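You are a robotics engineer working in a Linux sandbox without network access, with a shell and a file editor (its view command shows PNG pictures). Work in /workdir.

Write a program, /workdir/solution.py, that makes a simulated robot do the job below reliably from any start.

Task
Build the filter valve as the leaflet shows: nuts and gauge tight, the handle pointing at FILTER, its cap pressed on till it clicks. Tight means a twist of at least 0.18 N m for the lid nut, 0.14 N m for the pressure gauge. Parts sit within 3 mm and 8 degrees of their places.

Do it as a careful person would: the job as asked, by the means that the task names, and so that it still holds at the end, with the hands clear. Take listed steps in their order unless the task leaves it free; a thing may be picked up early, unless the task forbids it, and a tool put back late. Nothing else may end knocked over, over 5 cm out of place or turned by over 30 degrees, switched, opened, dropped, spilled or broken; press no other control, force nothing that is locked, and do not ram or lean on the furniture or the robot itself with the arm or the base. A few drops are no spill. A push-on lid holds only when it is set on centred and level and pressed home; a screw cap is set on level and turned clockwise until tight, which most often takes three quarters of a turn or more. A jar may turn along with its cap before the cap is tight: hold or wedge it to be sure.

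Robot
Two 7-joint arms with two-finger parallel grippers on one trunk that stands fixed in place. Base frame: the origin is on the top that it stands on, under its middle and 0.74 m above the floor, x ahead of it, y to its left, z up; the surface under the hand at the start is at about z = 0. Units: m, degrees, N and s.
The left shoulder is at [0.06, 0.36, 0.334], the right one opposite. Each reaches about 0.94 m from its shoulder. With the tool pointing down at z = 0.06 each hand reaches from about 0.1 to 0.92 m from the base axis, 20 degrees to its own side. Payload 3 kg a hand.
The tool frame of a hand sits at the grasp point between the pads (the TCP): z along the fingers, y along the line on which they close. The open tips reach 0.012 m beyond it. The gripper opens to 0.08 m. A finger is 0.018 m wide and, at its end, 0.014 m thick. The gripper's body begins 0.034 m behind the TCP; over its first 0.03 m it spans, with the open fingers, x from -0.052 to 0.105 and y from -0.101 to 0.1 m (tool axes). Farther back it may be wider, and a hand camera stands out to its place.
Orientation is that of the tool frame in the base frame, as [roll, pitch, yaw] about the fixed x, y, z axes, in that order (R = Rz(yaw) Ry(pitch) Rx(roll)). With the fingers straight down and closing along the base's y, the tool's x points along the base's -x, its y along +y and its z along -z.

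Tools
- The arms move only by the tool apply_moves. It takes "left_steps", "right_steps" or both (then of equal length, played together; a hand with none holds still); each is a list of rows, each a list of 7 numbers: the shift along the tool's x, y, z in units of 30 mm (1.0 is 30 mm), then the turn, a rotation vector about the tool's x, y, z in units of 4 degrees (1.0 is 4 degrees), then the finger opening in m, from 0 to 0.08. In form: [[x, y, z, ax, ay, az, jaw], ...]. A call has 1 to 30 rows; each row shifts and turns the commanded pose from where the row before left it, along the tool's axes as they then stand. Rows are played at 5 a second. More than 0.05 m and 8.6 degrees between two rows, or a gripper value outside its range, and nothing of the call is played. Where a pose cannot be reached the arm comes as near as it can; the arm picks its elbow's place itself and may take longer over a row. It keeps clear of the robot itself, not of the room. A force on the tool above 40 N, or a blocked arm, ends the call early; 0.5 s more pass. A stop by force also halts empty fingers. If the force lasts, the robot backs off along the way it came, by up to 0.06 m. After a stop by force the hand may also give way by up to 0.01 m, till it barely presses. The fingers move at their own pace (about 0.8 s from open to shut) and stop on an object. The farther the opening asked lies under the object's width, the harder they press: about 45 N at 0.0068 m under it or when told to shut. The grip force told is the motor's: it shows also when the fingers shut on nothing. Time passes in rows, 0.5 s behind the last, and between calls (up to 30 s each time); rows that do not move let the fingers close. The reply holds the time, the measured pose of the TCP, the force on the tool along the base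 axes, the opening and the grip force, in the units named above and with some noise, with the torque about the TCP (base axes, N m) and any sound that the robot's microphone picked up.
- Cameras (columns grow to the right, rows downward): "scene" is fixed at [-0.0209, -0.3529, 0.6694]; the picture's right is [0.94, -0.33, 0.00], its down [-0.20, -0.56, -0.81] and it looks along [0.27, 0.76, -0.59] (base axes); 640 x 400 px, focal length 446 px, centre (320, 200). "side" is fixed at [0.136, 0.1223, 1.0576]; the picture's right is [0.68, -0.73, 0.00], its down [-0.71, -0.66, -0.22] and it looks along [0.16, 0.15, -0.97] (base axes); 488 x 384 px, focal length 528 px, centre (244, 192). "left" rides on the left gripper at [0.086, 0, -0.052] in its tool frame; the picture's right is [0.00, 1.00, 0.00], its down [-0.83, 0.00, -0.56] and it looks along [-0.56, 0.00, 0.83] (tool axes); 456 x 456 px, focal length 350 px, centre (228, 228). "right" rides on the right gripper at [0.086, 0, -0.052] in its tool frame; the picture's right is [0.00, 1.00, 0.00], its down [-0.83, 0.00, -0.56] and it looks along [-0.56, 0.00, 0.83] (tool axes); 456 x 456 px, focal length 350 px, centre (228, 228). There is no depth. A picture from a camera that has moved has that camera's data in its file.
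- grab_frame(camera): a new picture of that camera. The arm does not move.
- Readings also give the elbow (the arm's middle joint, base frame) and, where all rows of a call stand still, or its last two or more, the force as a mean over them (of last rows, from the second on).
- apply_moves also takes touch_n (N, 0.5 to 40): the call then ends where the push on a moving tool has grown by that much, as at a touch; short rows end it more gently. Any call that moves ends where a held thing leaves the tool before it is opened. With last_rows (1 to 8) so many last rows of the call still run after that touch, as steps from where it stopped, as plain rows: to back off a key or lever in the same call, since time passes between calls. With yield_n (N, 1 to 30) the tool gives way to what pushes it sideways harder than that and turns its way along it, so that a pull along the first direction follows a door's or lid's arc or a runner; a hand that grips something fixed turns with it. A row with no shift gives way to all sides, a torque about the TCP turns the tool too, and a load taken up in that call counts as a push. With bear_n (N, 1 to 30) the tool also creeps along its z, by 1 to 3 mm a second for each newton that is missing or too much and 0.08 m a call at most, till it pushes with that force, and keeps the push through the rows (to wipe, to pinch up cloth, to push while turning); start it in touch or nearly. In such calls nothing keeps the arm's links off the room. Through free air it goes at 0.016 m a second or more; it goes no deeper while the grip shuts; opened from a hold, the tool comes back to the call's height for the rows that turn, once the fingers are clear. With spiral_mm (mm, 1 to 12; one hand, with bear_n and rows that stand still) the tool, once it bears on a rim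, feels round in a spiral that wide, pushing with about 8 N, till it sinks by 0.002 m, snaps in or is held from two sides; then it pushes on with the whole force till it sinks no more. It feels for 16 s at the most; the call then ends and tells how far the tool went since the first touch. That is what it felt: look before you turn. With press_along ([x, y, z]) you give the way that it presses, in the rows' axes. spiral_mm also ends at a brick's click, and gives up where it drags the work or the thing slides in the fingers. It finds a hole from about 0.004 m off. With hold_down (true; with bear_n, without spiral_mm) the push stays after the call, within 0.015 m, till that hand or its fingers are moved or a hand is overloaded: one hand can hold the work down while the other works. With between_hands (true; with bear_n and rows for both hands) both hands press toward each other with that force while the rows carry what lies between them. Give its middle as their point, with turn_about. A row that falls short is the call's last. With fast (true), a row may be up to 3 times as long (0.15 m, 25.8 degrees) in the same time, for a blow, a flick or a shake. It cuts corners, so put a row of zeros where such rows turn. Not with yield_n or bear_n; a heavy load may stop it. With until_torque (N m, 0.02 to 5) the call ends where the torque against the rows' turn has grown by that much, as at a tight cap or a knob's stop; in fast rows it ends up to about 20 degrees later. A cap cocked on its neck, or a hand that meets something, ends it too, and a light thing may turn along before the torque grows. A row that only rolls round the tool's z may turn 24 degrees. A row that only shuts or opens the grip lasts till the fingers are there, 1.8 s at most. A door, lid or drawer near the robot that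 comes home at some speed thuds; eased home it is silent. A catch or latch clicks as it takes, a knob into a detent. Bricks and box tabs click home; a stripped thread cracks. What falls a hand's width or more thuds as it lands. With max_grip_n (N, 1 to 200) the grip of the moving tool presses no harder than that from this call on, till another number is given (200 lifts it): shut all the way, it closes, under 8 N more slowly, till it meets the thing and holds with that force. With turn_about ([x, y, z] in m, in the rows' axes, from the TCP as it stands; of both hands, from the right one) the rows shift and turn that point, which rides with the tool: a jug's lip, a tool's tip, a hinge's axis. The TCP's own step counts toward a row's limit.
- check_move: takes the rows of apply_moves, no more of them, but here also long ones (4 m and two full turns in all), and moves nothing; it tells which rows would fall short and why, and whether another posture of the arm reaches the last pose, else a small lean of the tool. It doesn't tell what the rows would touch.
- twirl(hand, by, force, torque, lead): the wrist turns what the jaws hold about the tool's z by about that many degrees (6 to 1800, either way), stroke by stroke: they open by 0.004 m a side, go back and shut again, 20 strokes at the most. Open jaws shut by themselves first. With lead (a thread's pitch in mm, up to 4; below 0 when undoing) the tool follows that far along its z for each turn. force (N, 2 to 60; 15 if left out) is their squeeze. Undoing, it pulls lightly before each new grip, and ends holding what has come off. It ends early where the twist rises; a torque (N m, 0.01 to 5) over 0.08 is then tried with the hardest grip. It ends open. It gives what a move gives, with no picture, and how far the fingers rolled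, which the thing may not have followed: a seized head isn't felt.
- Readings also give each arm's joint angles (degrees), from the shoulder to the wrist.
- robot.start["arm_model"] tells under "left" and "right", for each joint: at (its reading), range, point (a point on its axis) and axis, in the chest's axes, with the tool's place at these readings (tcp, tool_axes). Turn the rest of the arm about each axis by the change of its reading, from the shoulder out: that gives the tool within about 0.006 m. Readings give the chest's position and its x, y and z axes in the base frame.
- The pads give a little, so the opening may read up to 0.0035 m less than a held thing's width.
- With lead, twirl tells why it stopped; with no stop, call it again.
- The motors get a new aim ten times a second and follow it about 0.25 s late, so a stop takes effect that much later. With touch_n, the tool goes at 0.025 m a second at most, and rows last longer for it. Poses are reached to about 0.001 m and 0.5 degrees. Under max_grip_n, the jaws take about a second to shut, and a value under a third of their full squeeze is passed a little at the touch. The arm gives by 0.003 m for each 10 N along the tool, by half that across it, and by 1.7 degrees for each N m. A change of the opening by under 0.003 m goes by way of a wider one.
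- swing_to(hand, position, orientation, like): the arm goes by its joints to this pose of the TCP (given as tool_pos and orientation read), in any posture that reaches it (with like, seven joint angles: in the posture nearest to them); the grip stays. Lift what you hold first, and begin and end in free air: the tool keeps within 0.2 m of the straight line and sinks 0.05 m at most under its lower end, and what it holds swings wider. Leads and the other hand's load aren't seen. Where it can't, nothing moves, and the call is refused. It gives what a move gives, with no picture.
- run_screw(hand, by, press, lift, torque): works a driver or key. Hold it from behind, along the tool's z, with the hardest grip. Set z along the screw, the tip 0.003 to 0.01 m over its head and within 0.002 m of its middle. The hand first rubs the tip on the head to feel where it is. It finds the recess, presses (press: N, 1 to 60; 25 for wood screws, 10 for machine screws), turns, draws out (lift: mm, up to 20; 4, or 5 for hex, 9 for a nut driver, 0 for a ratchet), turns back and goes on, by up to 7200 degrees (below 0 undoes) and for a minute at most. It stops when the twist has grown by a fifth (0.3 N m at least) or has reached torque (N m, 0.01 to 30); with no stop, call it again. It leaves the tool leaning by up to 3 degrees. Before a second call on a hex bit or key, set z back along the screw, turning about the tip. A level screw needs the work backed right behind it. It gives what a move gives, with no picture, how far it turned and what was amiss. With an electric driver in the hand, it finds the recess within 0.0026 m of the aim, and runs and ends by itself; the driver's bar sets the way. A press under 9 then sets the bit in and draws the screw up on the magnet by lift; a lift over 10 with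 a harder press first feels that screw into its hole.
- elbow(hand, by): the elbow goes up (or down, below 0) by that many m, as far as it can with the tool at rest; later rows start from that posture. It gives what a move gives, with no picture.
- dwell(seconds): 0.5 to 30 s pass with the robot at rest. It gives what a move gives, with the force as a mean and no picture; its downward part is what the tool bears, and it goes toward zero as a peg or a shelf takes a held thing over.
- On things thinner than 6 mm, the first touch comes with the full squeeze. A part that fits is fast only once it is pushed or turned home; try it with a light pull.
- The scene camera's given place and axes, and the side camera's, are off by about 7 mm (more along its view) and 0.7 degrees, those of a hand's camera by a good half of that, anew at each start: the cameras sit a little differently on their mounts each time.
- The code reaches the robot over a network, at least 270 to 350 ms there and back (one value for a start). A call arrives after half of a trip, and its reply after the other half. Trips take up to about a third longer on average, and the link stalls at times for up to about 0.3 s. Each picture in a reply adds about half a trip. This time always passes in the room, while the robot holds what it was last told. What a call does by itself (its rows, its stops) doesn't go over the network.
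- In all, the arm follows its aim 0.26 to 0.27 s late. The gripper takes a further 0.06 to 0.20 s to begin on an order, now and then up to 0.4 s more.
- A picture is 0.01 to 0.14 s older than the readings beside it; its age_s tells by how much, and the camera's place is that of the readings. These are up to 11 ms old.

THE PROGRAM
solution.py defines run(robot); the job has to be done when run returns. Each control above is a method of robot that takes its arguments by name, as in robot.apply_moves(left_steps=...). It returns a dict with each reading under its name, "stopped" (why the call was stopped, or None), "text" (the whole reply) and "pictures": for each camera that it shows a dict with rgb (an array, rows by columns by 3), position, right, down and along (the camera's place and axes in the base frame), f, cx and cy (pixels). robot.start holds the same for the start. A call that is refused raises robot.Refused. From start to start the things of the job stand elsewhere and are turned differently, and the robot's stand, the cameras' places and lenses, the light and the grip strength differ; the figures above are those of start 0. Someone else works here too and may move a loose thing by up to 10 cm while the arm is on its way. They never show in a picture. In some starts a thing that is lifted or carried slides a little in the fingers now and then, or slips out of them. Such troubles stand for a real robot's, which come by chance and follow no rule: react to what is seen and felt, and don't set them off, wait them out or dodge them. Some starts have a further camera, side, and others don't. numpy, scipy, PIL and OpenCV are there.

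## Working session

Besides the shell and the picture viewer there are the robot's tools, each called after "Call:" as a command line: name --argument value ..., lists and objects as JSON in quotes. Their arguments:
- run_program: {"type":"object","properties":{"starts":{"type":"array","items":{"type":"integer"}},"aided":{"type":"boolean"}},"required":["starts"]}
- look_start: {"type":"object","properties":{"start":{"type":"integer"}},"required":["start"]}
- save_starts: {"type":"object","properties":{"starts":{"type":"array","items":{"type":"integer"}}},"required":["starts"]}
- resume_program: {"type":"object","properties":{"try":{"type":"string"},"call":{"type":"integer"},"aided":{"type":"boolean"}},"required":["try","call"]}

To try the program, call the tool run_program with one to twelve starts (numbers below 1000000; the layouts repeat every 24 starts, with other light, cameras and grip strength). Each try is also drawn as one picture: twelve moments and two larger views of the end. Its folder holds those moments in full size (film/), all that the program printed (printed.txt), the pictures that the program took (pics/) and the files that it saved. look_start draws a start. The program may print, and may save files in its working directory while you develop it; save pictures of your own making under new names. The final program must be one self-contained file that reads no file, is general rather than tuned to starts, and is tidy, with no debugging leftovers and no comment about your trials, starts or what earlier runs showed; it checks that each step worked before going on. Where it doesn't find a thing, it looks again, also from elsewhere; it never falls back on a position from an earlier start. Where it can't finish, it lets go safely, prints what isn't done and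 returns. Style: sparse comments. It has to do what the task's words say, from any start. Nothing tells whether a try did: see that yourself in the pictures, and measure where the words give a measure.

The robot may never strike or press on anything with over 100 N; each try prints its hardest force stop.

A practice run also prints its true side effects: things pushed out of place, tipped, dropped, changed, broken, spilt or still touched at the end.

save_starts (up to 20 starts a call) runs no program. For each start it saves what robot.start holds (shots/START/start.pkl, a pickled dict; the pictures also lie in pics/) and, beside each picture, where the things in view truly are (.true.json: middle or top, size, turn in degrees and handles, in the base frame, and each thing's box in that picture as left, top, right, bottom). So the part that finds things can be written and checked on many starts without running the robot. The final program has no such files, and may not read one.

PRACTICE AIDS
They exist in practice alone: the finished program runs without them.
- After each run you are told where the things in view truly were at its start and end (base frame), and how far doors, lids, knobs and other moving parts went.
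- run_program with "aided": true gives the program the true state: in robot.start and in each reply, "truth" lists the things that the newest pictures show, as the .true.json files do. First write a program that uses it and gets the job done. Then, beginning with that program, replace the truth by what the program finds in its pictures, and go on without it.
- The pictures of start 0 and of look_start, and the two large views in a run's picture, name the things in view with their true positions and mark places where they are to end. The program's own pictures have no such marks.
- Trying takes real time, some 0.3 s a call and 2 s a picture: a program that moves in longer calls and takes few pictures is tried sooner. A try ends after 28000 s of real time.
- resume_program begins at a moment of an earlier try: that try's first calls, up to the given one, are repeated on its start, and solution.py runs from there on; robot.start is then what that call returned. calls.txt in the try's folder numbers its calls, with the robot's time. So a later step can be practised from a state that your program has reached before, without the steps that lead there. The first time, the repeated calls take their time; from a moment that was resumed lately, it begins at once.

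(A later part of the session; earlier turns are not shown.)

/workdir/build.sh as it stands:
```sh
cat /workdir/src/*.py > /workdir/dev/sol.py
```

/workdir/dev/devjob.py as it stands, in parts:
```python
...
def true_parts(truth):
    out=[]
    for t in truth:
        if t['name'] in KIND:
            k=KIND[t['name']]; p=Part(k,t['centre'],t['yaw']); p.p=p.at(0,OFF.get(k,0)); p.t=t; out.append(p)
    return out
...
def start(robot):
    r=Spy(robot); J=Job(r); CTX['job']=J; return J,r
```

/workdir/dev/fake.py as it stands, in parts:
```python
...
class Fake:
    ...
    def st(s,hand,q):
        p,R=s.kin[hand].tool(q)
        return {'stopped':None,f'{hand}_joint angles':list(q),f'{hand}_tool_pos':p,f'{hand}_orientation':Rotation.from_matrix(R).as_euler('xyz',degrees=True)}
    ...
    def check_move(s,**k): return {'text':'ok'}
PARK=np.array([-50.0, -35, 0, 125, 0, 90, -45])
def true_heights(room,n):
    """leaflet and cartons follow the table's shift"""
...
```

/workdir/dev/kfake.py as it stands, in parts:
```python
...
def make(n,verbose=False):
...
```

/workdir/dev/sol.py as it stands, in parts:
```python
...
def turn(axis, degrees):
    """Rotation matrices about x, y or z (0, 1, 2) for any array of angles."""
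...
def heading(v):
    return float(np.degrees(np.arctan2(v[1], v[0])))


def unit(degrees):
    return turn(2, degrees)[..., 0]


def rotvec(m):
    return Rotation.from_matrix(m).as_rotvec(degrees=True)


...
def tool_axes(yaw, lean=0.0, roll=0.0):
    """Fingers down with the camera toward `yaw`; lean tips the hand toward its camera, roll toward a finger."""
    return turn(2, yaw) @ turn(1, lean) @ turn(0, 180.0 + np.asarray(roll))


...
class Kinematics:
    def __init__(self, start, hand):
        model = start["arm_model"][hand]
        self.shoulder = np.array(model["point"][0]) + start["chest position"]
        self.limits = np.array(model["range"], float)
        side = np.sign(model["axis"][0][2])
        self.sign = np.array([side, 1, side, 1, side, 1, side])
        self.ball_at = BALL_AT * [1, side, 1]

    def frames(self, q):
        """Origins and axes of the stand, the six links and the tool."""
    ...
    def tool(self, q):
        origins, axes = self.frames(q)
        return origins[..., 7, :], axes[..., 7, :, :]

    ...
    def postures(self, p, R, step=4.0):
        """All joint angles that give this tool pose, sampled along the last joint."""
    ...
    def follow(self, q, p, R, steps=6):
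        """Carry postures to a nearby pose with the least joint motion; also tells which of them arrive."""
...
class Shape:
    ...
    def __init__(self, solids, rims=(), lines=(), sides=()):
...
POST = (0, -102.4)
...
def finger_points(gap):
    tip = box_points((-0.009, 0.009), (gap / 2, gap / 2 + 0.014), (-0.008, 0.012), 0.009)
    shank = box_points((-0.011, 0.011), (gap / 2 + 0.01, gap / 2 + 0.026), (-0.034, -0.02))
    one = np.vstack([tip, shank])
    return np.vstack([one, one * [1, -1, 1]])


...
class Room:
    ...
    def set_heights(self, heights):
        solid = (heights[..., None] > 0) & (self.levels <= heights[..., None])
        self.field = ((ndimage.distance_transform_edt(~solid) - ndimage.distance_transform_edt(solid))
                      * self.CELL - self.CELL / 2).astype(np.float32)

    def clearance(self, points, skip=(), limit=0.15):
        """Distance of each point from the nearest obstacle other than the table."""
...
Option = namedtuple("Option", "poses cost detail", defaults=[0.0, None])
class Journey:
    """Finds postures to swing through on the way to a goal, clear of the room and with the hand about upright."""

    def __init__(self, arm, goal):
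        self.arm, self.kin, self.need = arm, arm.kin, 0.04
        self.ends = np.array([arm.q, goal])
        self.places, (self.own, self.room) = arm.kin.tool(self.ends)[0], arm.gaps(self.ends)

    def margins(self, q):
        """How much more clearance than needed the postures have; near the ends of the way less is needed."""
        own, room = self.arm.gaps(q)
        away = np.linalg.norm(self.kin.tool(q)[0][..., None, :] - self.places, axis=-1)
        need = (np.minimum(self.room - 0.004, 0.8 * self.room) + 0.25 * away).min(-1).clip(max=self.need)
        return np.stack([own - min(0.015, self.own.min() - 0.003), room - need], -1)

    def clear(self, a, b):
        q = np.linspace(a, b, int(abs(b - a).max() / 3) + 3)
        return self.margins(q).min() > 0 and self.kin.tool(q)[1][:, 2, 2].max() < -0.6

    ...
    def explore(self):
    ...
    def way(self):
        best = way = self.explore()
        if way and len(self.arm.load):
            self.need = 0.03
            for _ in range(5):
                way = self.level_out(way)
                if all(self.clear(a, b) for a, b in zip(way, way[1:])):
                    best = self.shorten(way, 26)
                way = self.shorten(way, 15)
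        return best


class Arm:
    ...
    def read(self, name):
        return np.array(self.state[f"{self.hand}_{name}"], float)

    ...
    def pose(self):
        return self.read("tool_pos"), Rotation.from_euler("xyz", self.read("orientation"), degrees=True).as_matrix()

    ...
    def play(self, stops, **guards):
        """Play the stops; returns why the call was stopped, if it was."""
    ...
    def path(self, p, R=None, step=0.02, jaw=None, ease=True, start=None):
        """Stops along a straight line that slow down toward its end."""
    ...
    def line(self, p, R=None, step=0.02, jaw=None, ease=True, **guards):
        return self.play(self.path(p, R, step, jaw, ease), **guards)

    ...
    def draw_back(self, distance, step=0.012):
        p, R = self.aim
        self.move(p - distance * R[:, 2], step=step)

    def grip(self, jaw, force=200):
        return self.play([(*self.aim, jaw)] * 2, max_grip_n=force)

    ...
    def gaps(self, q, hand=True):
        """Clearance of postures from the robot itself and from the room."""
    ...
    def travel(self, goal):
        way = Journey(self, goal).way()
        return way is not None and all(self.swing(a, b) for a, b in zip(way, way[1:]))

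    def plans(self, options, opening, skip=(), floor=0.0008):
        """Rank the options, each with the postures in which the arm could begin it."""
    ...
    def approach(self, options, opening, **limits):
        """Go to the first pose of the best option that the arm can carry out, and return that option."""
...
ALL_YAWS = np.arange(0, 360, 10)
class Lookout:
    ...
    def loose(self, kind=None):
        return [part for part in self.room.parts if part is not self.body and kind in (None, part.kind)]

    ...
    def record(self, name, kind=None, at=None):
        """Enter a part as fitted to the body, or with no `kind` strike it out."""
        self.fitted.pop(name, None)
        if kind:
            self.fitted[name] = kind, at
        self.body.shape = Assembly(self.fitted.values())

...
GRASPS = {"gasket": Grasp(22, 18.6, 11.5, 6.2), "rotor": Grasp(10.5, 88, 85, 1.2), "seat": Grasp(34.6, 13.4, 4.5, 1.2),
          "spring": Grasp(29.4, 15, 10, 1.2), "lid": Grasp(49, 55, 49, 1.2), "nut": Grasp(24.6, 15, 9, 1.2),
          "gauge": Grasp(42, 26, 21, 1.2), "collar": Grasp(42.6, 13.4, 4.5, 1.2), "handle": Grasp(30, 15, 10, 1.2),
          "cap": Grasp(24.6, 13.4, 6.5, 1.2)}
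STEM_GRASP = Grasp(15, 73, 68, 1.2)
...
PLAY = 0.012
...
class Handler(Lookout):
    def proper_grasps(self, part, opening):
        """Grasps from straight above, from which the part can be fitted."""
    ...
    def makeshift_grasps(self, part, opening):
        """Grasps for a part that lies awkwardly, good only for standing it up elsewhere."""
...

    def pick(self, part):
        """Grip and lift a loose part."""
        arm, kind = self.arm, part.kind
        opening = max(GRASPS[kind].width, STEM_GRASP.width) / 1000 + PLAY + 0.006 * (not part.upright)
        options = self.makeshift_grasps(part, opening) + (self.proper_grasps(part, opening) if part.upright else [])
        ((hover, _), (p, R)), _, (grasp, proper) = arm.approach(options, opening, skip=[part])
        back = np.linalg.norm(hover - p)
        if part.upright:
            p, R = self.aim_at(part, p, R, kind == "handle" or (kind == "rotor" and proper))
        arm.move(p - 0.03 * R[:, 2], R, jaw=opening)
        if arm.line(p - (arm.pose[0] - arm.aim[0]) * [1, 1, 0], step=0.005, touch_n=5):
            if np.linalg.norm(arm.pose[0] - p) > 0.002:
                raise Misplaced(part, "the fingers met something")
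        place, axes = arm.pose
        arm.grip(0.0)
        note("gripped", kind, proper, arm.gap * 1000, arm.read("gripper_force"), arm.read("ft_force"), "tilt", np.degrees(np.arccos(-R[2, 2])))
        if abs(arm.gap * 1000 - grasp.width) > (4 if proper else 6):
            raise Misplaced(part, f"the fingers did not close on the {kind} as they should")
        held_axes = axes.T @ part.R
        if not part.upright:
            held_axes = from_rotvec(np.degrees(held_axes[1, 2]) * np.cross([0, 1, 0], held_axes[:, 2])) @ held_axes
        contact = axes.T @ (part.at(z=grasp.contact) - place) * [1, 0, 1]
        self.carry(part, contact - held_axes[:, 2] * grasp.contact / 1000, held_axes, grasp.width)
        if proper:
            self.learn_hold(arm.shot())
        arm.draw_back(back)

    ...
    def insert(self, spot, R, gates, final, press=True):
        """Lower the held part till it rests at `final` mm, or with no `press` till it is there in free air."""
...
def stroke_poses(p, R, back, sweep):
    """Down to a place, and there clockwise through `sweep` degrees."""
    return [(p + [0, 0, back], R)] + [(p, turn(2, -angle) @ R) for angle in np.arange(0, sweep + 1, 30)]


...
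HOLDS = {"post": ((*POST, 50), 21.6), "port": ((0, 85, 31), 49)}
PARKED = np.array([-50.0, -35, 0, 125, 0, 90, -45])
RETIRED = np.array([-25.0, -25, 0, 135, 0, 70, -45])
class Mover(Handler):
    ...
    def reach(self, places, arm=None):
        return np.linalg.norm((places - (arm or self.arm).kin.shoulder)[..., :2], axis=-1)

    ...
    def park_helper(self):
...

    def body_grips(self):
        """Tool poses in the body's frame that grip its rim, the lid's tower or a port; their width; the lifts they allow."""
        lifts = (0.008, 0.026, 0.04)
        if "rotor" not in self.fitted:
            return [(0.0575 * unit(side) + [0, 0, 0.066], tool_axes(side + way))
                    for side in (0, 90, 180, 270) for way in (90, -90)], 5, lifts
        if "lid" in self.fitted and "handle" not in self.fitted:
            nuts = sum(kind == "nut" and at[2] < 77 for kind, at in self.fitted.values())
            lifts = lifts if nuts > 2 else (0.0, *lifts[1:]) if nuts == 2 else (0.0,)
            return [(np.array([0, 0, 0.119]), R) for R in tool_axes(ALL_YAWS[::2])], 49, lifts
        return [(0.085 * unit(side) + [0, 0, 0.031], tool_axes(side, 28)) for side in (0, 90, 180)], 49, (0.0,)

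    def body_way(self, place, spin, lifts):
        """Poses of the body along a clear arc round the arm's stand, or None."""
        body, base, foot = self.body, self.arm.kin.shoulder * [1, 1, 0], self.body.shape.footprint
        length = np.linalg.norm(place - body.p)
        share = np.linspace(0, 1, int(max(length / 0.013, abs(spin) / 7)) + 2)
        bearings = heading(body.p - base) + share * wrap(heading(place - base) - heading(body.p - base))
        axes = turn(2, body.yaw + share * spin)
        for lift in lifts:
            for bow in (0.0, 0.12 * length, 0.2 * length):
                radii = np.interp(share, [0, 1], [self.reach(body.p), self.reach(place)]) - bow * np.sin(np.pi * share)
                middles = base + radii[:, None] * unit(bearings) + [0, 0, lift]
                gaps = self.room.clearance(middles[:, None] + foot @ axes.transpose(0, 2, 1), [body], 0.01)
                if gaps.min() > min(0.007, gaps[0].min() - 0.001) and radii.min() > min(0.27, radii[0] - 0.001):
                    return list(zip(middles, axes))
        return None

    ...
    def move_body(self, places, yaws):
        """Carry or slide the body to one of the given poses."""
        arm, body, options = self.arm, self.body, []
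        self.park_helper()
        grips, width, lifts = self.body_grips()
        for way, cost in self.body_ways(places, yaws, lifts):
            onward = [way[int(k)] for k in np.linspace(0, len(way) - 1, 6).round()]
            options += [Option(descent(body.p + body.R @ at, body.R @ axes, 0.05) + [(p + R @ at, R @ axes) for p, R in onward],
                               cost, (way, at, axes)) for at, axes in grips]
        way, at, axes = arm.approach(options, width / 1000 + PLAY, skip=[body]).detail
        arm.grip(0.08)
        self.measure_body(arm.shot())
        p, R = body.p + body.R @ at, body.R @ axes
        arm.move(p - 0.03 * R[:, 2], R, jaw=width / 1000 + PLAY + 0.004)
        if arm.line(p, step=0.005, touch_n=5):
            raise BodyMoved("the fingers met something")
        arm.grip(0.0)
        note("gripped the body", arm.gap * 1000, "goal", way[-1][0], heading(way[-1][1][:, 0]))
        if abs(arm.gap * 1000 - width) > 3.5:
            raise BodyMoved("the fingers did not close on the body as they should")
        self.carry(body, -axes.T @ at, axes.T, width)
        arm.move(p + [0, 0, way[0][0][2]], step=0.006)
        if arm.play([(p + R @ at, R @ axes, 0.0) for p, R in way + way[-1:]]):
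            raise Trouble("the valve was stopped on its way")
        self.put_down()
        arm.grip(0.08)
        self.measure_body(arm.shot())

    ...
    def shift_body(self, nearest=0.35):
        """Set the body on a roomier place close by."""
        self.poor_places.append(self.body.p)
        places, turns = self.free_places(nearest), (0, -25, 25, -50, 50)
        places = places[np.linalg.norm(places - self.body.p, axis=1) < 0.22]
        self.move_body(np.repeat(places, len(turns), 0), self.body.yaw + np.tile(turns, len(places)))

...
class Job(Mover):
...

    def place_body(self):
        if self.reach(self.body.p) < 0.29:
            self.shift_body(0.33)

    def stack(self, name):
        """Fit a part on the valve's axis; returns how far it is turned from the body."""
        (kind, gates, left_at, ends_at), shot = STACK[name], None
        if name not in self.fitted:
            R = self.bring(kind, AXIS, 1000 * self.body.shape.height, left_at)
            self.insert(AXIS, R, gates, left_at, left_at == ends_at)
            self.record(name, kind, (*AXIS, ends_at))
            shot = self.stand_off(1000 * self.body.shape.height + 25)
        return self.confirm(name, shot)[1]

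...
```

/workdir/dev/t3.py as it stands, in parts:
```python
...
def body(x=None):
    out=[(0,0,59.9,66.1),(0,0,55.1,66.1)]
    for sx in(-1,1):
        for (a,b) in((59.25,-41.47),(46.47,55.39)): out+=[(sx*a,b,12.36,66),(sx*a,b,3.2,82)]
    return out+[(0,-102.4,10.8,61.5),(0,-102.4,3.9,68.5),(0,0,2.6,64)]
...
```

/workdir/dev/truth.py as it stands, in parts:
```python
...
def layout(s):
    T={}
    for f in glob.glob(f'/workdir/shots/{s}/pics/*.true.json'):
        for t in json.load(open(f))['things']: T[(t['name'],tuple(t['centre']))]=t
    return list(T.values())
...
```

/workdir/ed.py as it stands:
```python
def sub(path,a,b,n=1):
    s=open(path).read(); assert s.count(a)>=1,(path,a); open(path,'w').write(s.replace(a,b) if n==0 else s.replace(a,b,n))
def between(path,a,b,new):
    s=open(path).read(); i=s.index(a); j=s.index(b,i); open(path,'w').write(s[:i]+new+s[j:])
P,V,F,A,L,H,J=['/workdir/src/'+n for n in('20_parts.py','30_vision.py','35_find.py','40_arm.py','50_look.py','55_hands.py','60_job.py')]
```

```bash
cd /workdir/dev && cat > t43.py <<'EOF'
from kfake import *
np.set_printoptions(precision=3,suppress=True,linewidth=200)
r,J,out,stat=make(23); A=J.arm
J.place_body(); print(out,A.q.round())
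g=J.loose('gasket')[0]; op=.034
opts=J.makeshift_grasps(g,op)+J.proper_grasps(g,op)
for c,o,q in A.plans(opts,op,skip=[g]):
    t=time.time(); j=Journey(A,q); w=j.explore()
    print('%.1f'%c,q.round(),'%d'%heading(o.poses[1][1][:,0]),'%d'%np.degrees(np.arccos(-o.poses[1][1][2,2])),j.own,j.room,w and len(w),'%.1fs'%(time.time()-t))
EOF
python t43.py; cat ../runs/021_start23/log.txt | head -60
```

```text
['MOVE[0.3  0.12] 145'] [-43. -36.  98. 152.  62.  41.  56.]
6.1 [ 67.  44.  37. 103. -27.  74.  13.] 75 29 [0.079 0.018] [0.035 0.028] None 3.1s
6.2 [  40.   64.   71.  113.  -64.   82. -159.] -120 19 [0.079 0.042] [0.035 0.025] None 4.2s
6.3 [ 40.  64.  71. 113. -64.  82.  21.] 59 19 [0.079 0.042] [0.035 0.025] None 3.3s
6.3 [ 69.  44.  39. 105. -34.  75.   5.] 59 29 [0.079 0.027] [0.035 0.023] None 3.1s
6.5 [ 37.  67.  72. 112. -62.  82.  33.] 75 19 [0.079 0.032] [0.035 0.037] None 3.2s
6.6 [  37.   67.   72.  112.  -62.   82. -147.] -105 19 [0.079 0.032] [0.035 0.012] None 5.1s
6.6 [-140.  -64. -109.  113.  -64.   82. -159.] -120 19 [0.079 0.042] [0.035 0.025] None 4.3s
6.6 [  44.   69.   72.  106.  -64.   92. -159.] -120 25 [0.079 0.032] [0.035 0.029] None 4.0s
6.6 [-134.  -73. -107.  101.  -65.   98.   21.] 59 29 [0.079 0.027] [0.035 0.023] None 4.0s
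6.6 [-140.  -64. -109.  113.  -64.   82.   21.] 59 19 [0.079 0.042] [0.035 0.025] None 4.5s
6.7 [ 74.  52.  38.  92. -34.  90.   5.] 59 40 [0.079 0.018] [0.035 0.011] None 3.3s
6.7 [-134.  -67. -113.  100.  -54.   91.   29.] 75 29 [0.079 0.018] [0.035 0.028] None 4.5s
6.7 [ 75.  36.  29. 110. 153. -30.   1.] -120 10 [0.079 0.016] [0.035 0.013] None 4.3s
6.8 [ 38.  59.  66. 113. -51.  73.  41.] 90 19 [0.079 0.016] [0.035 0.028] None 2.8s
6.9 [-143.  -67. -108.  112.  -62.   82.   33.] 75 19 [0.079 0.032] [0.035 0.037] None 3.7s
7.0 [-143.  -67. -108.  112.  -62.   82. -147.] -105 19 [0.079 0.032] [0.035 0.012] None 6.6s
7.0 [-136.  -69. -108.  106.  -64.   92. -159.] -120 25 [0.079 0.032] [0.035 0.029] None 4.6s
7.1 [  38.   59.   66.  113.  -51.   73. -139.] -90 19 [0.079 0.016] [0.035 0.008] None 6.7s
7.3 [ 43.  90.  85. 100. -79. 113.  25.] 59 29 [0.079 0.027] [0.035 0.023] None 4.4s
7.3 [ -8. -82. 106. 103.  46.  83. -71.] 29 40 [0.079 0.072] [0.035 0.016] 4 4.1s
7.3 [-146.  -68. -108.  112.  -59.   80.   45.] 90 19 [0.079 0.016] [0.035 0.028] None 4.0s
7.3 [ 69.  55.  48.  96. -48.  93.   1.] 45 40 [0.079 0.041] [0.035 0.007] None 5.9s
7.3 [ 67.  44.  37. 103. -27.  75.  13.] 75 29 [0.079 0.017] [0.035 0.026] None 3.2s
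7.4 [-123.  -71. -115.   89.  -58.  105.   17.] 59 40 [0.079 0.018] [0.035 0.011] None 6.2s
7.4 [ 69.  44.  39. 104. -34.  76.   5.] 59 29 [0.079 0.026] [0.035 0.022] None 3.4s
7.5 [ 70.  66.  57.  91. -66. 110.  -3.] 29 50 [0.079 0.075] [0.035 0.014] None 4.1s
7.5 [-146.  -68. -108.  112.  -59.   80. -135.] -90 19 [0.079 0.016] [0.035 0.008] None 7.7s
7.7 [-105.  -36. -151.  110.  153.  -30.    1.] -120 10 [0.079 0.016] [0.035 0.013] None 4.7s
7.8 [  44.   70.   72.  105.  -64.   92. -159.] -120 25 [0.079 0.031] [0.035 0.028] None 4.7s
7.8 [-134.  -73. -107.  101.  -65.   99.   21.] 59 29 [0.079 0.026] [0.035 0.022] None 5.0s
7.8 [-123.  -73. -111.   94.  -67.  108.    9.] 45 40 [0.079 0.041] [0.035 0.007] None 8.7s
7.9 [-12. -87. 107.  94.  40.  90. -67.] 29 50 [0.079 0.082] [0.035 0.014] None 5.5s
8.0 [-134.  -68. -113.  100.  -55.   92.   29.] 75 29 [0.079 0.017] [0.035 0.026] None 6.4s
8.0 [-118.  -85. -104.   90.  -84.  127.    1.] 29 50 [0.079 0.082] [0.035 0.014] None 4.2s
8.1 [-136.  -70. -108.  105.  -64.   92. -159.] -120 25 [0.079 0.031] [0.035 0.028] None 9.1s
8.3 [ -8. -83. 106. 102.  47.  84. -71.] 29 40 [0.079 0.073] [0.035 0.016] None 5.1s
8.4 [ -4. -85. 102. 111.  59.  82. -79.] 29 29 [0.079 0.063] [0.035 0.021] None 6.2s
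8.6 [ 43.  91.  86. 100. -80. 113.  25.] 59 29 [0.079 0.026] [0.035 0.022] None 3.8s
#0/-1 t0 3123.8
#2/-1    >> right joints allow a turn about the tool's z of [160.0, -280.0]
#44/11 calibrated [-1.6 -1.4 7.3 0.0123 0.0505 -0.221] [0.234 0.161 0] 170.1 0.835
#44/11 t1 3164.6 66.6
#44/11 real time 41.2
```

```bash
cd /workdir && cat > e.py <<'EOF'
from ed import *
sub(A,'''    def __init__(self, arm, goal):
        self.arm, self.kin, self.need = arm, arm.kin, 0.04
''','''    def __init__(self, arm, goal, need):
        self.arm, self.kin, self.need = arm, arm.kin, need
''')
sub(A,"            self.need = 0.03\n","            self.need *= 0.75\n")
sub(A,"way = Journey(self, goal).way()","way = Journey(self, goal, 0.04).way() or Journey(self, goal, 0.018).way()")
EOF
python e.py && sh build.sh && cd dev && sed -i 's/Journey(A,q)/Journey(A,q,.018)/; s/skip=\[g\]):/skip=[g])[:8]:/' t43.py && export OMP_NUM_THREADS=1 && (python t43.py > o1.txt 2>&1 &  timeout 400 python kfake.py 23 > o2.txt 2>&1; wait); cat o1.txt o2.txt
```

```text
['MOVE[0.3  0.12] 145'] [-43. -36.  98. 152.  62.  41.  56.]
6.1 [ 67.  44.  37. 103. -27.  74.  13.] 75 29 [0.079 0.018] [0.035 0.028] None 3.7s
6.2 [  40.   64.   71.  113.  -64.   82. -159.] -120 19 [0.079 0.042] [0.035 0.025] None 10.3s
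6.3 [ 40.  64.  71. 113. -64.  82.  21.] 59 19 [0.079 0.042] [0.035 0.025] None 6.6s
6.3 [ 69.  44.  39. 105. -34.  75.   5.] 59 29 [0.079 0.027] [0.035 0.023] None 4.6s
6.5 [ 37.  67.  72. 112. -62.  82.  33.] 75 19 [0.079 0.032] [0.035 0.037] None 6.0s
6.6 [  37.   67.   72.  112.  -62.   82. -147.] -105 19 [0.079 0.032] [0.035 0.012] None 7.4s
6.6 [-140.  -64. -109.  113.  -64.   82. -159.] -120 19 [0.079 0.042] [0.035 0.025] None 9.0s
6.6 [  44.   69.   72.  106.  -64.   92. -159.] -120 25 [0.079 0.032] [0.035 0.029] None 8.1s
23 [0.23 0.16] MOVE[0.3  0.12] 145 !gasket:the gasket cannot be reached !gasket:no way for the arm to get th !gasket:no way for the arm to get th !gasket:no way for the arm to get th FAILED gasket swings 2 149s
```

```bash
cd /workdir/dev && cat > t44.py <<'EOF'
from kfake import *
np.set_printoptions(precision=3,suppress=True,linewidth=200)
r,J,out,stat=make(23); A=J.arm
A.state.update(r.st('left',np.array([-43,-36,98,152,62,41,56.]))); J.body.p=np.array([.3,.12,0]); J.body.R=turn(2,145)
q=np.array([40,64,71,113,-64,82,21.]); j=Journey(A,q,.018)
p,R=A.kin.tool(q); print(p,A.kin.frames(q)[0][4:6], J.helper.kin.tool(J.helper.q)[0])
for h in (.02,.04,.06,.12,.18):
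    w=A.kin.follow(q[None],p+[0,0,h],R)[0][0]; print(h,w.round(),j.margins(w),A.gaps(w),j.clear(q,w))
for a in (A.q,RETIRED,np.array([40,20,0,110,0,60,21.]),np.array([40,40,50,110,-40,80,21.])):
    Q=np.linspace(q,a,12); print(j.margins(Q).T, A.kin.tool(Q)[1][:,2,2])
EOF
python t44.py
```

```text
[-0.037 -0.154  0.08 ] [[ 0.236  0.11   0.448]
 [-0.007 -0.162  0.303]] [ 0.29  -0.634  0.516]
0.02 [ 39.  63.  73. 113. -62.  83.  21.] [0.031 0.006] (np.float64(0.046088887961353533), np.float64(0.023900545835494995)) True
0.04 [ 38.  61.  75. 113. -61.  85.  20.] [0.021 0.006] (np.float64(0.036234135050786036), np.float64(0.02367547869682312)) True
0.06 [ 37.  60.  77. 113. -59.  86.  20.] [0.007 0.004] (np.float64(0.022046487494454113), np.float64(0.022194359600543972)) True
0.12 [ 35.  57.  83. 112. -54.  91.  18.] [-0.024 -0.001] (np.float64(-0.009279497509444491), np.float64(0.016985412836074826)) False
0.18 [ 33.  53.  88. 109. -50.  96.  17.] [-0.06   0.008] (np.float64(-0.04461687878082609), np.float64(0.02590773969888687)) False
[[ 0.03  -0.018 -0.045 -0.032 -0.003  0.03   0.032  0.042  0.085  0.083  0.075  0.065]
 [ 0.005  0.011  0.017  0.023  0.02   0.024  0.037  0.056  0.074  0.074  0.041  0.016]] [-0.943 -0.948 -0.948 -0.945 -0.942 -0.939 -0.941 -0.948 -0.961 -0.977 -0.993 -1.   ]
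[[ 0.03   0.001 -0.031  0.033  0.13   0.126  0.123  0.119  0.116  0.112  0.108  0.104]
 [ 0.005  0.002  0.005  0.046  0.026  0.035  0.014  0.012  0.033  0.074  0.074  0.074]] [-0.943 -0.902 -0.859 -0.821 -0.798 -0.794 -0.811 -0.846 -0.894 -0.944 -0.984 -1.   ]
[[ 0.03   0.031  0.004 -0.013 -0.018  0.004  0.047  0.081  0.117  0.146  0.146  0.147]
 [ 0.005  0.01  -0.006 -0.025 -0.014  0.     0.005  0.015  0.035  0.05   0.038  0.029]] [-0.943 -0.912 -0.882 -0.858 -0.843 -0.84  -0.849 -0.869 -0.897 -0.929 -0.96  -0.985]
[[ 0.03   0.027  0.025  0.017  0.007 -0.002 -0.011 -0.026 -0.043 -0.059 -0.073 -0.082]
 [ 0.005  0.01   0.015  0.019  0.011 -0.002 -0.014 -0.025 -0.033 -0.037 -0.035 -0.028]] [-0.943 -0.932 -0.922 -0.911 -0.901 -0.892 -0.883 -0.876 -0.87  -0.865 -0.862 -0.861]
```

```bash
cd /workdir; ls runs/026_start45 runs/026_start45/film runs/021_start23; python - <<'EOF'
import cv2,numpy as np,glob
f=sorted(glob.glob('/workdir/runs/021_start23/film/*'))
print(f)
ims=[cv2.imread(f[-1])]+[cv2.imread(x) for x in ['/workdir/shots/23/pics/000_scene.png','/workdir/shots/23/pics/000_right.png']]
ims=[cv2.resize(i,(int(i.shape[1]*400/i.shape[0]),400)) for i in ims]
cv2.imwrite('/workdir/v.png',np.hstack(ims))
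EOF
```

```text
runs/021_start23:
calls.txt
film
film.png
log.txt
pics
printed.txt
shots.pkl
solution.py
spy.txt

runs/026_start45:
calls.txt
ck_0.pkl
ck_1.pkl
ck_10.pkl
ck_11.pkl
ck_12.pkl
ck_13.pkl
ck_14.pkl
ck_15.pkl
ck_16.pkl
ck_17.pkl
ck_18.pkl
ck_19.pkl
ck_2.pkl
ck_20.pkl
ck_21.pkl
ck_22.pkl
ck_3.pkl
ck_4.pkl
ck_5.pkl
ck_6.pkl
ck_7.pkl
ck_8.pkl
ck_9.pkl
film
film.png
log.txt
pics
printed.txt
shots.pkl
solution.py
spy.txt

runs/026_start45/film:
00_0s.png
01_46s.png
02_100s.png
03_187s.png
04_293s.png
05_457s.png
06_668s.png
07_826s.png
08_1030s.png
09_1342s.png
10_1654s.png
11_1955s.png
['/workdir/runs/021_start23/film/00_0s.png', '/workdir/runs/021_start23/film/01_6s.png', '/workdir/runs/021_start23/film/02_12s.png', '/workdir/runs/021_start23/film/03_17s.png', '/workdir/runs/021_start23/film/04_24s.png', '/workdir/runs/021_start23/film/05_29s.png', '/workdir/runs/021_start23/film/06_36s.png', '/workdir/runs/021_start23/film/07_43s.png', '/workdir/runs/021_start23/film/08_48s.png', '/workdir/runs/021_start23/film/09_55s.png', '/workdir/runs/021_start23/film/10_63s.png', '/workdir/runs/021_start23/film/11_67s.png']
```

View /workdir/v.png

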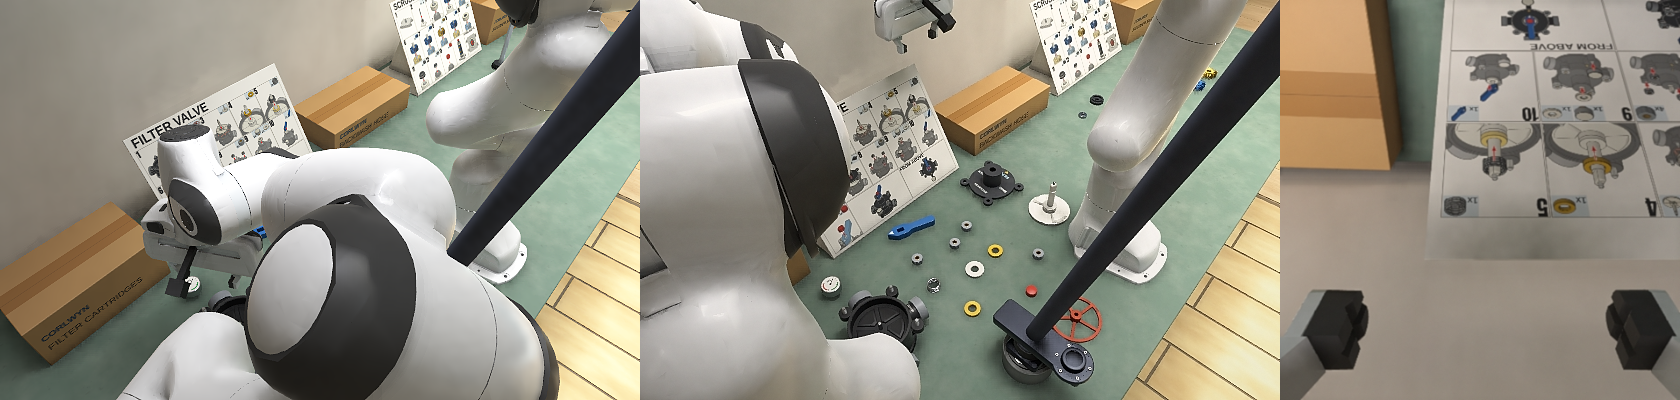

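```bash
cd /workdir && cat > e.py <<'EOF'
from ed import *
sub(J,"PARKED = np.array([-50.0, -35, 0, 125, 0, 90, -45])","PARKED = np.array([-65.0, 0, 0, 108, 0, 72, -45])")
sub('/workdir/dev/fake.py',"PARK=np.array([-50.0, -35, 0, 125, 0, 90, -45])","PARK=PARKED")
EOF
python e.py && sh build.sh && cd dev && sed -i 's/Journey(A,q,.018)/Journey(A,q,.04)/' t43.py && export OMP_NUM_THREADS=1 && (python t43.py > o1.txt 2>&1; timeout 400 python kfake.py 14 0 6 >> o1.txt 2>&1 &  timeout 400 python kfake.py 23 > o2.txt 2>&1; wait); cat o1.txt o2.txt; python - <<'EOF'
from kfake import *
r,J,out,stat=make(23); print(J.helper.kin.tool(PARKED), J.helper.kin.limits)
EOF
```

```text
['MOVE[0.3  0.12] 145'] [-43. -36.  98. 152.  62.  41.  56.]
6.0 [ 73.  27.  20. 124.   8.  44.  41.] 135 19 [0.079 0.019] [0.035 0.027] None 3.7s
6.0 [  73.   27.   20.  124.    8.   44. -139.] -45 19 [0.079 0.019] [0.035 0.024] 3 2.9s
6.1 [ 73.  29.  22. 121.   1.  49.  33.] 119 19 [0.079 0.018] [0.035 0.017] 4 2.9s
6.2 [  40.   64.   71.  113.  -64.   82. -159.] -120 19 [0.079 0.042] [0.035 0.025] None 4.3s
6.3 [ 40.  64.  71. 113. -64.  82.  21.] 59 19 [0.079 0.042] [0.035 0.025] None 3.3s
6.3 [ 69.  44.  39. 105. -34.  75.   5.] 59 29 [0.079 0.027] [0.035 0.023] None 3.4s
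6.3 [ 22.  74.  75. 119. -61.  69.  85.] 135 19 [0.079 0.019] [0.035 0.029] 3 0.1s
6.3 [ 22.  74.  75. 119. -61.  69. -95.] -45 19 [0.079 0.019] [0.035 0.024] 3 0.1s
14 [0.38 0.62] rot:5/45°/31; !upper seat:the seat cannot be reached !upper seat:no way for the arm to get th !upper seat:no way for the arm to get th !upper seat:no way for the arm to get th FAILED upper seat swings 41 18s
0 [0.45 0.54] gasket-tilt50 sea:4/30°/24; MOVE[0.38 0.12] -45 MOVE[0.38 0.12] 149 collar-tilt10 handle-tilt22 swings 181 44s
6 [0.44 0.3 ] sea:5/37°/25; sea:4/37°/24; MOVE[0.28 0.02] -14 nut-tilt30 MOVE[0.28 0.02] 135 collar-tilt20 col:7/40°/28; handle-tilt8 cap-tilt20 cap:10/46°/28; swings 187 54s
23 [0.23 0.16] MOVE[0.3  0.12] 145 gasket-tilt20 gas:13/3°/18; rotor-tilt26 rot:12/3°/20; spring-tilt20 spr:10/4°/22; nut-tilt10 1:12/46°/36; nut-tilt10 MOVE[0.3  0.04] -15 MOVE[0.3  0.04] 165 2:10/2°/18; gauge-tilt20 !fit_handle:the handle cannot be reached MOVE[ 0.25 -0.14] -145 handle-tilt15 swings 211 76s
(array([ 0.2971732 , -0.86861957,  0.40279964]), array([[-9.39692621e-01,  3.42020143e-01,  6.06132321e-17],
       [ 3.42020143e-01,  9.39692621e-01, -1.49801521e-16],
       [-1.07399072e-16, -1.07399072e-16, -1.00000000e+00]])) [[-164.  164.]
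 [ -99.   99.]
 [-164.  164.]
 [   6.  174.]
 [-164.   90.]
 [ -33.  179.]
 [-209.  119.]]
```

```bash
cd /workdir/dev && cat > t45.py <<'EOF'
from kfake import *
np.set_printoptions(precision=3,suppress=True,linewidth=200)
r,J,out,stat=make(14); A=J.arm; b=J.body
for k in list(STACK)[:4]:
    J.record(k,STACK[k][0],(0,0,STACK[k][3])); J.room.parts.remove(min(J.loose(STACK[k][0]),key=lambda p:p.p[0]))
A.state.update(r.st('left',RETIRED))
bw=J.body_ways
def f(*a):
    W=bw(*a)
    for w,c in W: print(w[-1][0],heading(w[-1][1][:,0]),c)
    return W
J.body_ways=f
ap=A.approach
def g(options,opening,**k):
    hand=np.vstack([PALM,finger_points(opening)])
    for o in options:
        print(o.detail[1],[round(1000*J.room.clearance(p+hand@R.T,[b]).min()) for p,R in o.poses],[len(A.kin.postures(p,R)) for p,R in o.poses], [(x[0],x[2].round()) for x in A.plans([o],opening,**k)])
    return ap(options,opening,**k)
A.approach=g
J.shift_body()
EOF
python t45.py 2>&1 | tail -32
```

```text
[0.    0.085 0.031] [4, -6, -6, 2, 2, 9, 9, 5] [26, 25, 25, 25, 25, 23, 23, 23] []
[-0.085  0.     0.031] [27, -6, -6, -9, -9, -9, -9, -9] [38, 38, 38, 38, 38, 38, 38, 36] []
[0.085 0.    0.031] [47, 1, 1, -2, -3, -3, -3, 5] [104, 139, 139, 163, 156, 156, 149, 146] []
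[0.    0.085 0.031] [4, -6, -6, 6, 12, 12, 9, 5] [26, 25, 25, 25, 23, 23, 25, 25] []
[-0.085  0.     0.031] [27, -6, -6, -8, -9, -9, -7, 2] [38, 38, 38, 38, 38, 38, 37, 38] []
[0.085 0.    0.031] [47, 1, 1, -3, -3, -2, 7, 6] [104, 139, 139, 166, 159, 149, 146, 139] []
[0.    0.085 0.031] [4, -6, -6, 3, 9, 6, -3, 6] [26, 25, 25, 25, 23, 23, 26, 29] []
[-0.085  0.     0.031] [27, -6, -6, -9, -9, -9, -4, 4] [38, 38, 38, 38, 38, 36, 37, 38] []
[0.085 0.    0.031] [47, 1, 1, -2, -3, -3, 7, 19] [104, 139, 139, 163, 157, 148, 142, 139] []
[0.    0.085 0.031] [4, -6, -6, 7, 13, 8, 5, 5] [26, 25, 25, 25, 25, 25, 25, 25] []
[-0.085  0.     0.031] [27, -6, -6, -7, -9, -3, 8, 18] [38, 38, 38, 38, 38, 41, 38, 39] []
[0.085 0.    0.031] [47, 1, 1, 1, -2, -1, 6, 17] [104, 139, 139, 163, 158, 153, 145, 139] []
[0.    0.085 0.031] [4, -6, -6, 7, 13, 8, 5, 5] [26, 25, 25, 25, 25, 25, 27, 27] []
[-0.085  0.     0.031] [27, -6, -6, -6, -6, -2, 8, 18] [38, 38, 38, 38, 38, 42, 41, 39] []
[0.085 0.    0.031] [47, 1, 1, -2, 16, 16, 30, 30] [104, 139, 139, 142, 133, 133, 92, 82] []
[0.    0.085 0.031] [4, -6, -6, 0, 7, 7, 14, 23] [26, 25, 25, 26, 28, 28, 27, 28] []
[-0.085  0.     0.031] [27, -6, -6, -9, -6, -6, 6, 17] [38, 38, 38, 37, 37, 37, 35, 35] []
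Traceback (most recent call last):
  File "/workdir/dev/t45.py", line 20, in <module>
    J.shift_body()
    ~~~~~~~~~~~~^^
  File "/workdir/dev/sol.py", line 1592, in shift_body
    self.move_body(np.repeat(places, len(turns), 0), self.body.yaw + np.tile(turns, len(places)))
    ~~~~~~~~~~~~~~^^^^^^^^^^^^^^^^^^^^^^^^^^^^^^^^^^^^^^^^^^^^^^^^^^^^^^^^^^^^^^^^^^^^^^^^^^^^^^^
  File "/workdir/dev/sol.py", line 1561, in move_body
    way, at, axes = arm.approach(options, width / 1000 + PLAY, skip=[body]).detail
                    ~~~~~~~~~~~~^^^^^^^^^^^^^^^^^^^^^^^^^^^^^^^^^^^^^^^^^^^
  File "/workdir/dev/t45.py", line 18, in g
    return ap(options,opening,**k)
  File "/workdir/dev/sol.py", line 972, in approach
    raise OutOfReach("no way for the arm to get there")
sol.OutOfReach: no way for the arm to get there
```

```bash
cd /workdir && cat > e.py <<'EOF'
from ed import *
between(J,'    def body_grips(self):','    def body_way(self','''    def body_grips(self):
        """Tool poses in the body's frame that grip it, each with its width (mm), and the lifts that they allow."""
        lifts = (0.008, 0.026, 0.04)
        if "rotor" not in self.fitted:
            return [(0.0575 * unit(side) + [0, 0, 0.066], tool_axes(side + way), 5)
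                    for side in (0, 90, 180, 270) for way in (90, -90)], lifts
        if "lid" not in self.fitted:
            return ([(0.085 * unit(side) + [0, 0, 0.031], tool_axes(side, 28), 49) for side in (0, 90, 180)]
                    + [(np.array([*POST, 58]) / 1000, tool_axes(270), 21.6)]), (0.0,)
        nuts = sum(kind == "nut" and at[2] < 77 for kind, at in self.fitted.values())
        yaws = (90, 270) if "handle" in self.fitted else ALL_YAWS[::2]
        return ([(np.array([0, 0, 0.119]), R, 49) for R in tool_axes(yaws)],
                lifts if nuts > 2 else (0.0, *lifts[1:]) if nuts == 2 else (0.0,))

''')
sub(J,"grips, width, lifts = self.body_grips()","grips, lifts = self.body_grips()")
sub(J,'''cost, (way, at, axes)) for at, axes in grips]
        way, at, axes = arm.approach(options, width / 1000 + PLAY, skip=[body]).detail''','''cost + (width < 49), (way, at, axes, width)) for at, axes, width in grips]
        way, at, axes, width = arm.approach(options, grips[0][2] / 1000 + PLAY, skip=[body]).detail''')
between(J,'    def place_body(self):','    def stack(self','''    def place_body(self):
        """Shift the empty body if it stands too near the arm, or hems in a part that is needed before the lid."""
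        near = [part for part in self.loose() if part.kind in ("seat", "spring") and np.linalg.norm(part.p - self.body.p) < 0.2]
        if self.reach(self.body.p) < 0.29 or not all(self.arm.plans(*self.grasps(part), skip=[part]) for part in near):
            with suppress(OutOfReach):
                self.shift_body(0.33)

''')
between(H,'    def pick(self, part):','        back = np.linalg','''    def grasps(self, part):
        """All ways to grip a loose part, and the opening for them."""
        opening = max(GRASPS[part.kind].width, STEM_GRASP.width) / 1000 + PLAY + 0.006 * (not part.upright)
        return self.makeshift_grasps(part, opening) + (self.proper_grasps(part, opening) if part.upright else []), opening

    def pick(self, part):
        """Grip and lift a loose part."""
        arm, kind, (options, opening) = self.arm, part.kind, self.grasps(part)
        ((hover, _), (p, R)), _, (grasp, proper) = arm.approach(options, opening, skip=[part])
''')
EOF
python e.py && sh build.sh && cd dev && export OMP_NUM_THREADS=1 && (timeout 570 python kfake.py 14 12 13 2 20 9 16 > o1.txt 2>&1 &  timeout 570 python kfake.py 18 11 7 1 3 19 15 > o2.txt 2>&1; wait); cat o1.txt o2.txt
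```

```text
14 [0.38 0.62] MOVE[0.36 0.65] -90 rot:5/47°/32; !upper seat:the seat cannot be reached MOVE[0.33 0.66] -90 seat-tilt20 2:12/7°/15; MOVE[0.36 0.1 ] -44 MOVE[0.36 0.1 ] 150 col:4/26°/24; handle-tilt22 swings 189 53s
12 [0.33 0.22] MOVE[0.38 0.22] -40 spring-tilt20 seat-tilt50 MOVE[0.28 0.02] -29 MOVE[0.28 0.02] 149 col:5/33°/28; handle-tilt15 swings 193 59s
13 [0.38 0.57] MOVE[0.33 0.62] -90 gasket-tilt10 rot:5/45°/31; spr:10/12°/20; seat-tilt26 2:11/8°/16; MOVE[0.44 0.23] -45 MOVE[0.44 0.23] 135 collar-tilt10 col:12/5°/20; handle-tilt22 swings 186 52s
2 [0.37 0.28] seat-tilt10 sea:12/14°/20; spr:4/42°/31; 2:4/41°/35; MOVE[0.31 0.06] -45 MOVE[0.3  0.04] 165 col:5/43°/28; handle-tilt15 cap-tilt50 swings 178 53s
20 [0.36 0.29] rotor-tilt20 MOVE[0.41 0.17] -29 MOVE[0.41 0.17] 150 gauge-tilt10 col:5/38°/25; handle-tilt8 cap-tilt10 cap:14/6°/19; swings 162 47s
9 [0.38 0.27] gas:10/11°/14; seat-tilt50 spr:3/51°/31; nut-tilt50 MOVE[0.44 0.23] -45 MOVE[0.42 0.22] 150 !gauge:no way for the arm to get th !gauge:no way for the arm to get th MOVE[0.39 0.23] 149 gau:10/44°/40; MOVE[0.3  0.04] 135 handle-tilt15 cap-tilt50 swings 205 59s
16 [0.35 0.28] seat-tilt20 2:11/8°/16; MOVE[0.31 0.04] -45 MOVE[0.3  0.04] 165 gauge-tilt20 handle-tilt8 swings 182 48s
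18 [0.38 0.57] MOVE[0.34 0.58] -90 gasket-tilt50 gas:11/1°/14; rot:10/23°/21; seat-tilt20 1:4/27°/17; 2:5/49°/34; MOVE[0.36 0.1 ] -44 MOVE[0.36 0.1 ] 149 col:4/25°/24; handle-tilt8 swings 184 56s
11 [0.38 0.27] sea:3/41°/27; seat-tilt10 sea:12/11°/19; nut-tilt20 MOVE[0.33 0.07] -45 MOVE[0.31 0.06] 150 col:5/48°/33; handle-tilt15 cap-tilt50 cap:11/4°/20; swings 166 48s
7 [0.35 0.6 ] gasket-tilt50 rot:11/22°/21; sea:4/25°/24; 3:5/45°/29; MOVE[0.34 0.09] -45 MOVE[0.34 0.09] 150 col:4/38°/24; handle-tilt15 swings 166 46s
1 [0.32 0.57] gasket-tilt50 gas:14/3°/18; rotor-tilt50 rot:10/1°/21; spr:2/42°/24; seat-tilt50 sea:12/3°/20; nut-tilt10 nut-tilt10 MOVE[0.3  0.04] -45 MOVE[0.3  0.04] 165 col:4/26°/24; handle-tilt15 han:6/24°/31; cap:10/2°/20; swings 218 62s
3 [0.33 0.62] gasket-tilt10 gas:14/6°/14; rotor-tilt10 rot:17/12°/21; spring-tilt20 spr:10/1°/19; nut-tilt10 2:4/39°/25; MOVE[0.3  0.02] -45 MOVE[0.3  0.04] 165 gauge-tilt26 collar-tilt50 col:12/5°/20; cap:11/6°/19; swings 225 60s
19 [0.33 0.52] gas:11/8°/14; rotor-tilt10 rot:16/8°/21; 2:10/12°/15; nut-tilt10 4:8/50°/34; MOVE[0.3  0.02] -29 MOVE[0.3  0.02] 135 handle-tilt22 cap-tilt50 cap:13/6°/19; swings 217 62s
15 [0.29 0.62] gasket-tilt10 gas:14/9°/15; rotor-tilt0 rot:17/19°/21; spring-tilt50 4:11/9°/13; MOVE[0.3  0.02] -45 MOVE[0.3  0.04] 165 col:4/25°/24; handle-tilt18 cap:10/7°/20; swings 215 57s
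```

```bash
cd /workdir && cat > solution.py <<'EOF'
import sys; sys.path.insert(0,'/workdir/dev')
from devjob import *
def run(robot):
    J,r=start(robot); A=J.arm
    import fake
    from truth import layout
    J.room.parts=true_parts(layout(8)); J.body=b=[p for p in J.room.parts if p.kind=='body'][0]; J.middle=b.p
    J.park_helper(); J.room.set_heights(fake.true_heights(J.room,8))
    p=b.at(*POST,60)
    R=A.approach([Option(stroke_poses(p,R,.05,90)) for R in tool_axes(ALL_YAWS)],.036).poses[0][1]
    A.grip(.036); A.line(p,step=.005,touch_n=5)
    poses=[(p,R@turn(2,a)) for a in np.linspace(0,90,5)]
    def stroke(j): return [(*q,j) for q in poses+poses[-1:]]+[(*q,.036) for q in poses[::-1]+[(p,R)]]
    for stops in (stroke(.036)+stroke(.036),stroke(.036)+stroke(0.)):
        t=A.state['clock']; s=A.play(stops,until_torque=.1,max_grip_n=200)
        print(s,A.state['clock']-t,A.gap,A.read('moment'),rotvec(R.T@A.pose[1]),A.state['text'][:600])
    A.grip(.036); A.draw_back(.05)
EOF
```

```text
(no output)
```

Call:
run_program --starts '[8]'

```text
start 8: the program ran to its end; ended at 34 s after 12 calls; force stops 0; side effects: none; picture: runs/027_start8/film.png
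truly, at the start (base frame, m): filter valve body middle [0.366, 0.585, 0.041], turned -88.0 degrees; spider gasket middle [0.265, 0.414, 0.009], turned -84.0 degrees; valve rotor middle [0.171, 0.179, 0.05], turned -69.0 degrees; spring seat middle [0.361, 0.783, 0.004], turned 115.0 degrees; spring seat middle [0.192, 0.604, 0.004], turned -53.0 degrees; valve spring middle [0.433, 0.452, 0.01], turned -15.0 degrees; valve lid middle [0.367, 0.181, 0.028], turned 109.0 degrees; thrust collar middle [0.065, 0.475, 0.004], turned -89.0 degrees; valve handle middle [0.52, 0.464, 0.009], turned -176.0 degrees; lid nut middle [0.381, 0.443, 0.008], turned -76.0 degrees; lid nut middle [0.51, 0.338, 0.008], turned -74.0 degrees; lid nut middle [0.407, 0.391, 0.008], turned -175.0 degrees; lid nut middle [0.391, 0.348, 0.008], turned -79.0 degrees; stem cap middle [0.206, 0.527, 0.006], turned 96.0 degrees; pressure gauge middle [0.445, 0.777, 0.015], turned 92.0 degrees; carton of backwash hose middle [0.655, -0.05, 0.04], turned -92.0 degrees
truly, at the end (base frame, m): filter valve body middle [0.366, 0.581, 0.041], turned -91.0 degrees; spider gasket middle [0.265, 0.414, 0.009], turned -84.0 degrees; spring seat middle [0.361, 0.783, 0.004], turned 115.0 degrees; spring seat middle [0.192, 0.604, 0.004], turned -53.0 degrees; valve spring middle [0.433, 0.452, 0.01], turned -15.0 degrees; valve lid middle [0.367, 0.181, 0.028], turned 109.0 degrees; thrust collar middle [0.065, 0.475, 0.004], turned -89.0 degrees; valve handle middle [0.52, 0.464, 0.009], turned -176.0 degrees; lid nut middle [0.381, 0.443, 0.008], turned -76.0 degrees; lid nut middle [0.51, 0.338, 0.008], turned -74.0 degrees; lid nut middle [0.407, 0.391, 0.008], turned -175.0 degrees; lid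 nut middle [0.391, 0.348, 0.008], turned -79.0 degrees; stem cap middle [0.206, 0.527, 0.006], turned 96.0 degrees; pressure gauge middle [0.445, 0.777, 0.015], turned 92.0 degrees; yellow brush ring middle [0.26, -0.75, 0.009], turned -35.0 degrees; blue brush ring middle [0.36, -0.75, 0.009], turned -46.0 degrees
None 5.799999999999997 0.0359 [0.   0.04 0.03] [-8.72664626e-05 -9.99999746e-02 -9.99999746e-02] clock: 24.9
left_tool_pos: [0.2728, 0.582, 0.0597]
left_orientation: [180.0, 0.1, -169.9]
left_ft_force: [0.3, 1.1, -0.1]
left_moment: [0.0, 0.04, 0.03]
left_finger_gap: 0.0359
left_gripper_force: 0.1
left_joint angles: [-124.9, -51.2, 103.7, 162.6, 89.3, 49.2, -92.4]
left_elbow: [0.2746, 0.1923, 0.5157]
right_tool_pos: [0.2989, -0.8685, 0.4033]
right_orientation: [-179.9, 0.2, 160.2]
right_ft_force: [0.0, -0.1, -0.3]
right_moment: [0.02, -0.02, 0.01]
right_finger_gap: 0.08
right_gripper_force: 0.2
right_joint angles: [-53.4, 0.0, -11.4, 108.0, 0.1, 71.9, -45.1]
right_elbow: [0.095, -0.4343, 0
stopped in row 14 (left hand): the torque grew by the amount asked; the commanded pose is now the measured one 4.100000000000001 0.0212 [ 0.1   0.01 -0.09] [-1.74532925e-04 -1.99999949e-01 -9.99998985e-02] clock: 29.0
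left_tool_pos: [0.2731, 0.5821, 0.0601]
left_orientation: [180.0, 0.2, -169.9]
left_ft_force: [0.5, -2.0, 0.6]
left_moment: [0.1, 0.01, -0.09]
left_finger_gap: 0.0212
left_gripper_force: 41.3
left_joint angles: [-124.8, -51.2, 103.6, 162.7, 89.4, 49.2, -92.4]
left_elbow: [0.2718, 0.1911, 0.5156]
right_tool_pos: [0.2988, -0.8686, 0.4033]
right_orientation: [-179.9, 0.2, 160.2]
right_ft_force: [0.3, 0.6, 0.1]
right_moment: [0.01, -0.03, -0.03]
right_finger_gap: 0.08
right_gripper_force: 0.1
right_joint angles: [-53.4, 0.0, -11.4, 108.0, 0.1, 71.9, -45.1]
right_elbow: [0.095, -0.4343,
```

```bash
cd /workdir && python - <<'EOF'
s=open('solution.py').read()
i=s.index("    poses=[(p,R@")
s=s[:i]+'''    def stroke(j,w):
        poses=[(p,R@turn(2,a)) for a in np.linspace(0,w,5)]
        return [(*q,j) for q in poses+poses[-1:]]+[(*q,.036) for q in poses[::-1]+[(p,R)]]
    for w in (60,60,-60,60):
        A.grip(0.); A.grip(.036); A.grip(0.); A.grip(.036)
        t=A.state['clock']; s=A.play(stroke(.036,w)+stroke(0.,w),until_torque=.1,max_grip_n=200)
        print(w,s,A.state['clock']-t,A.gap,A.read('moment'),rotvec(R.T@A.pose[1]).round())
        A.grip(.036); A.line(p,R)
    A.draw_back(.05)
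'''
open('solution.py','w').write(s)
EOF
```

```text
(no output)
```

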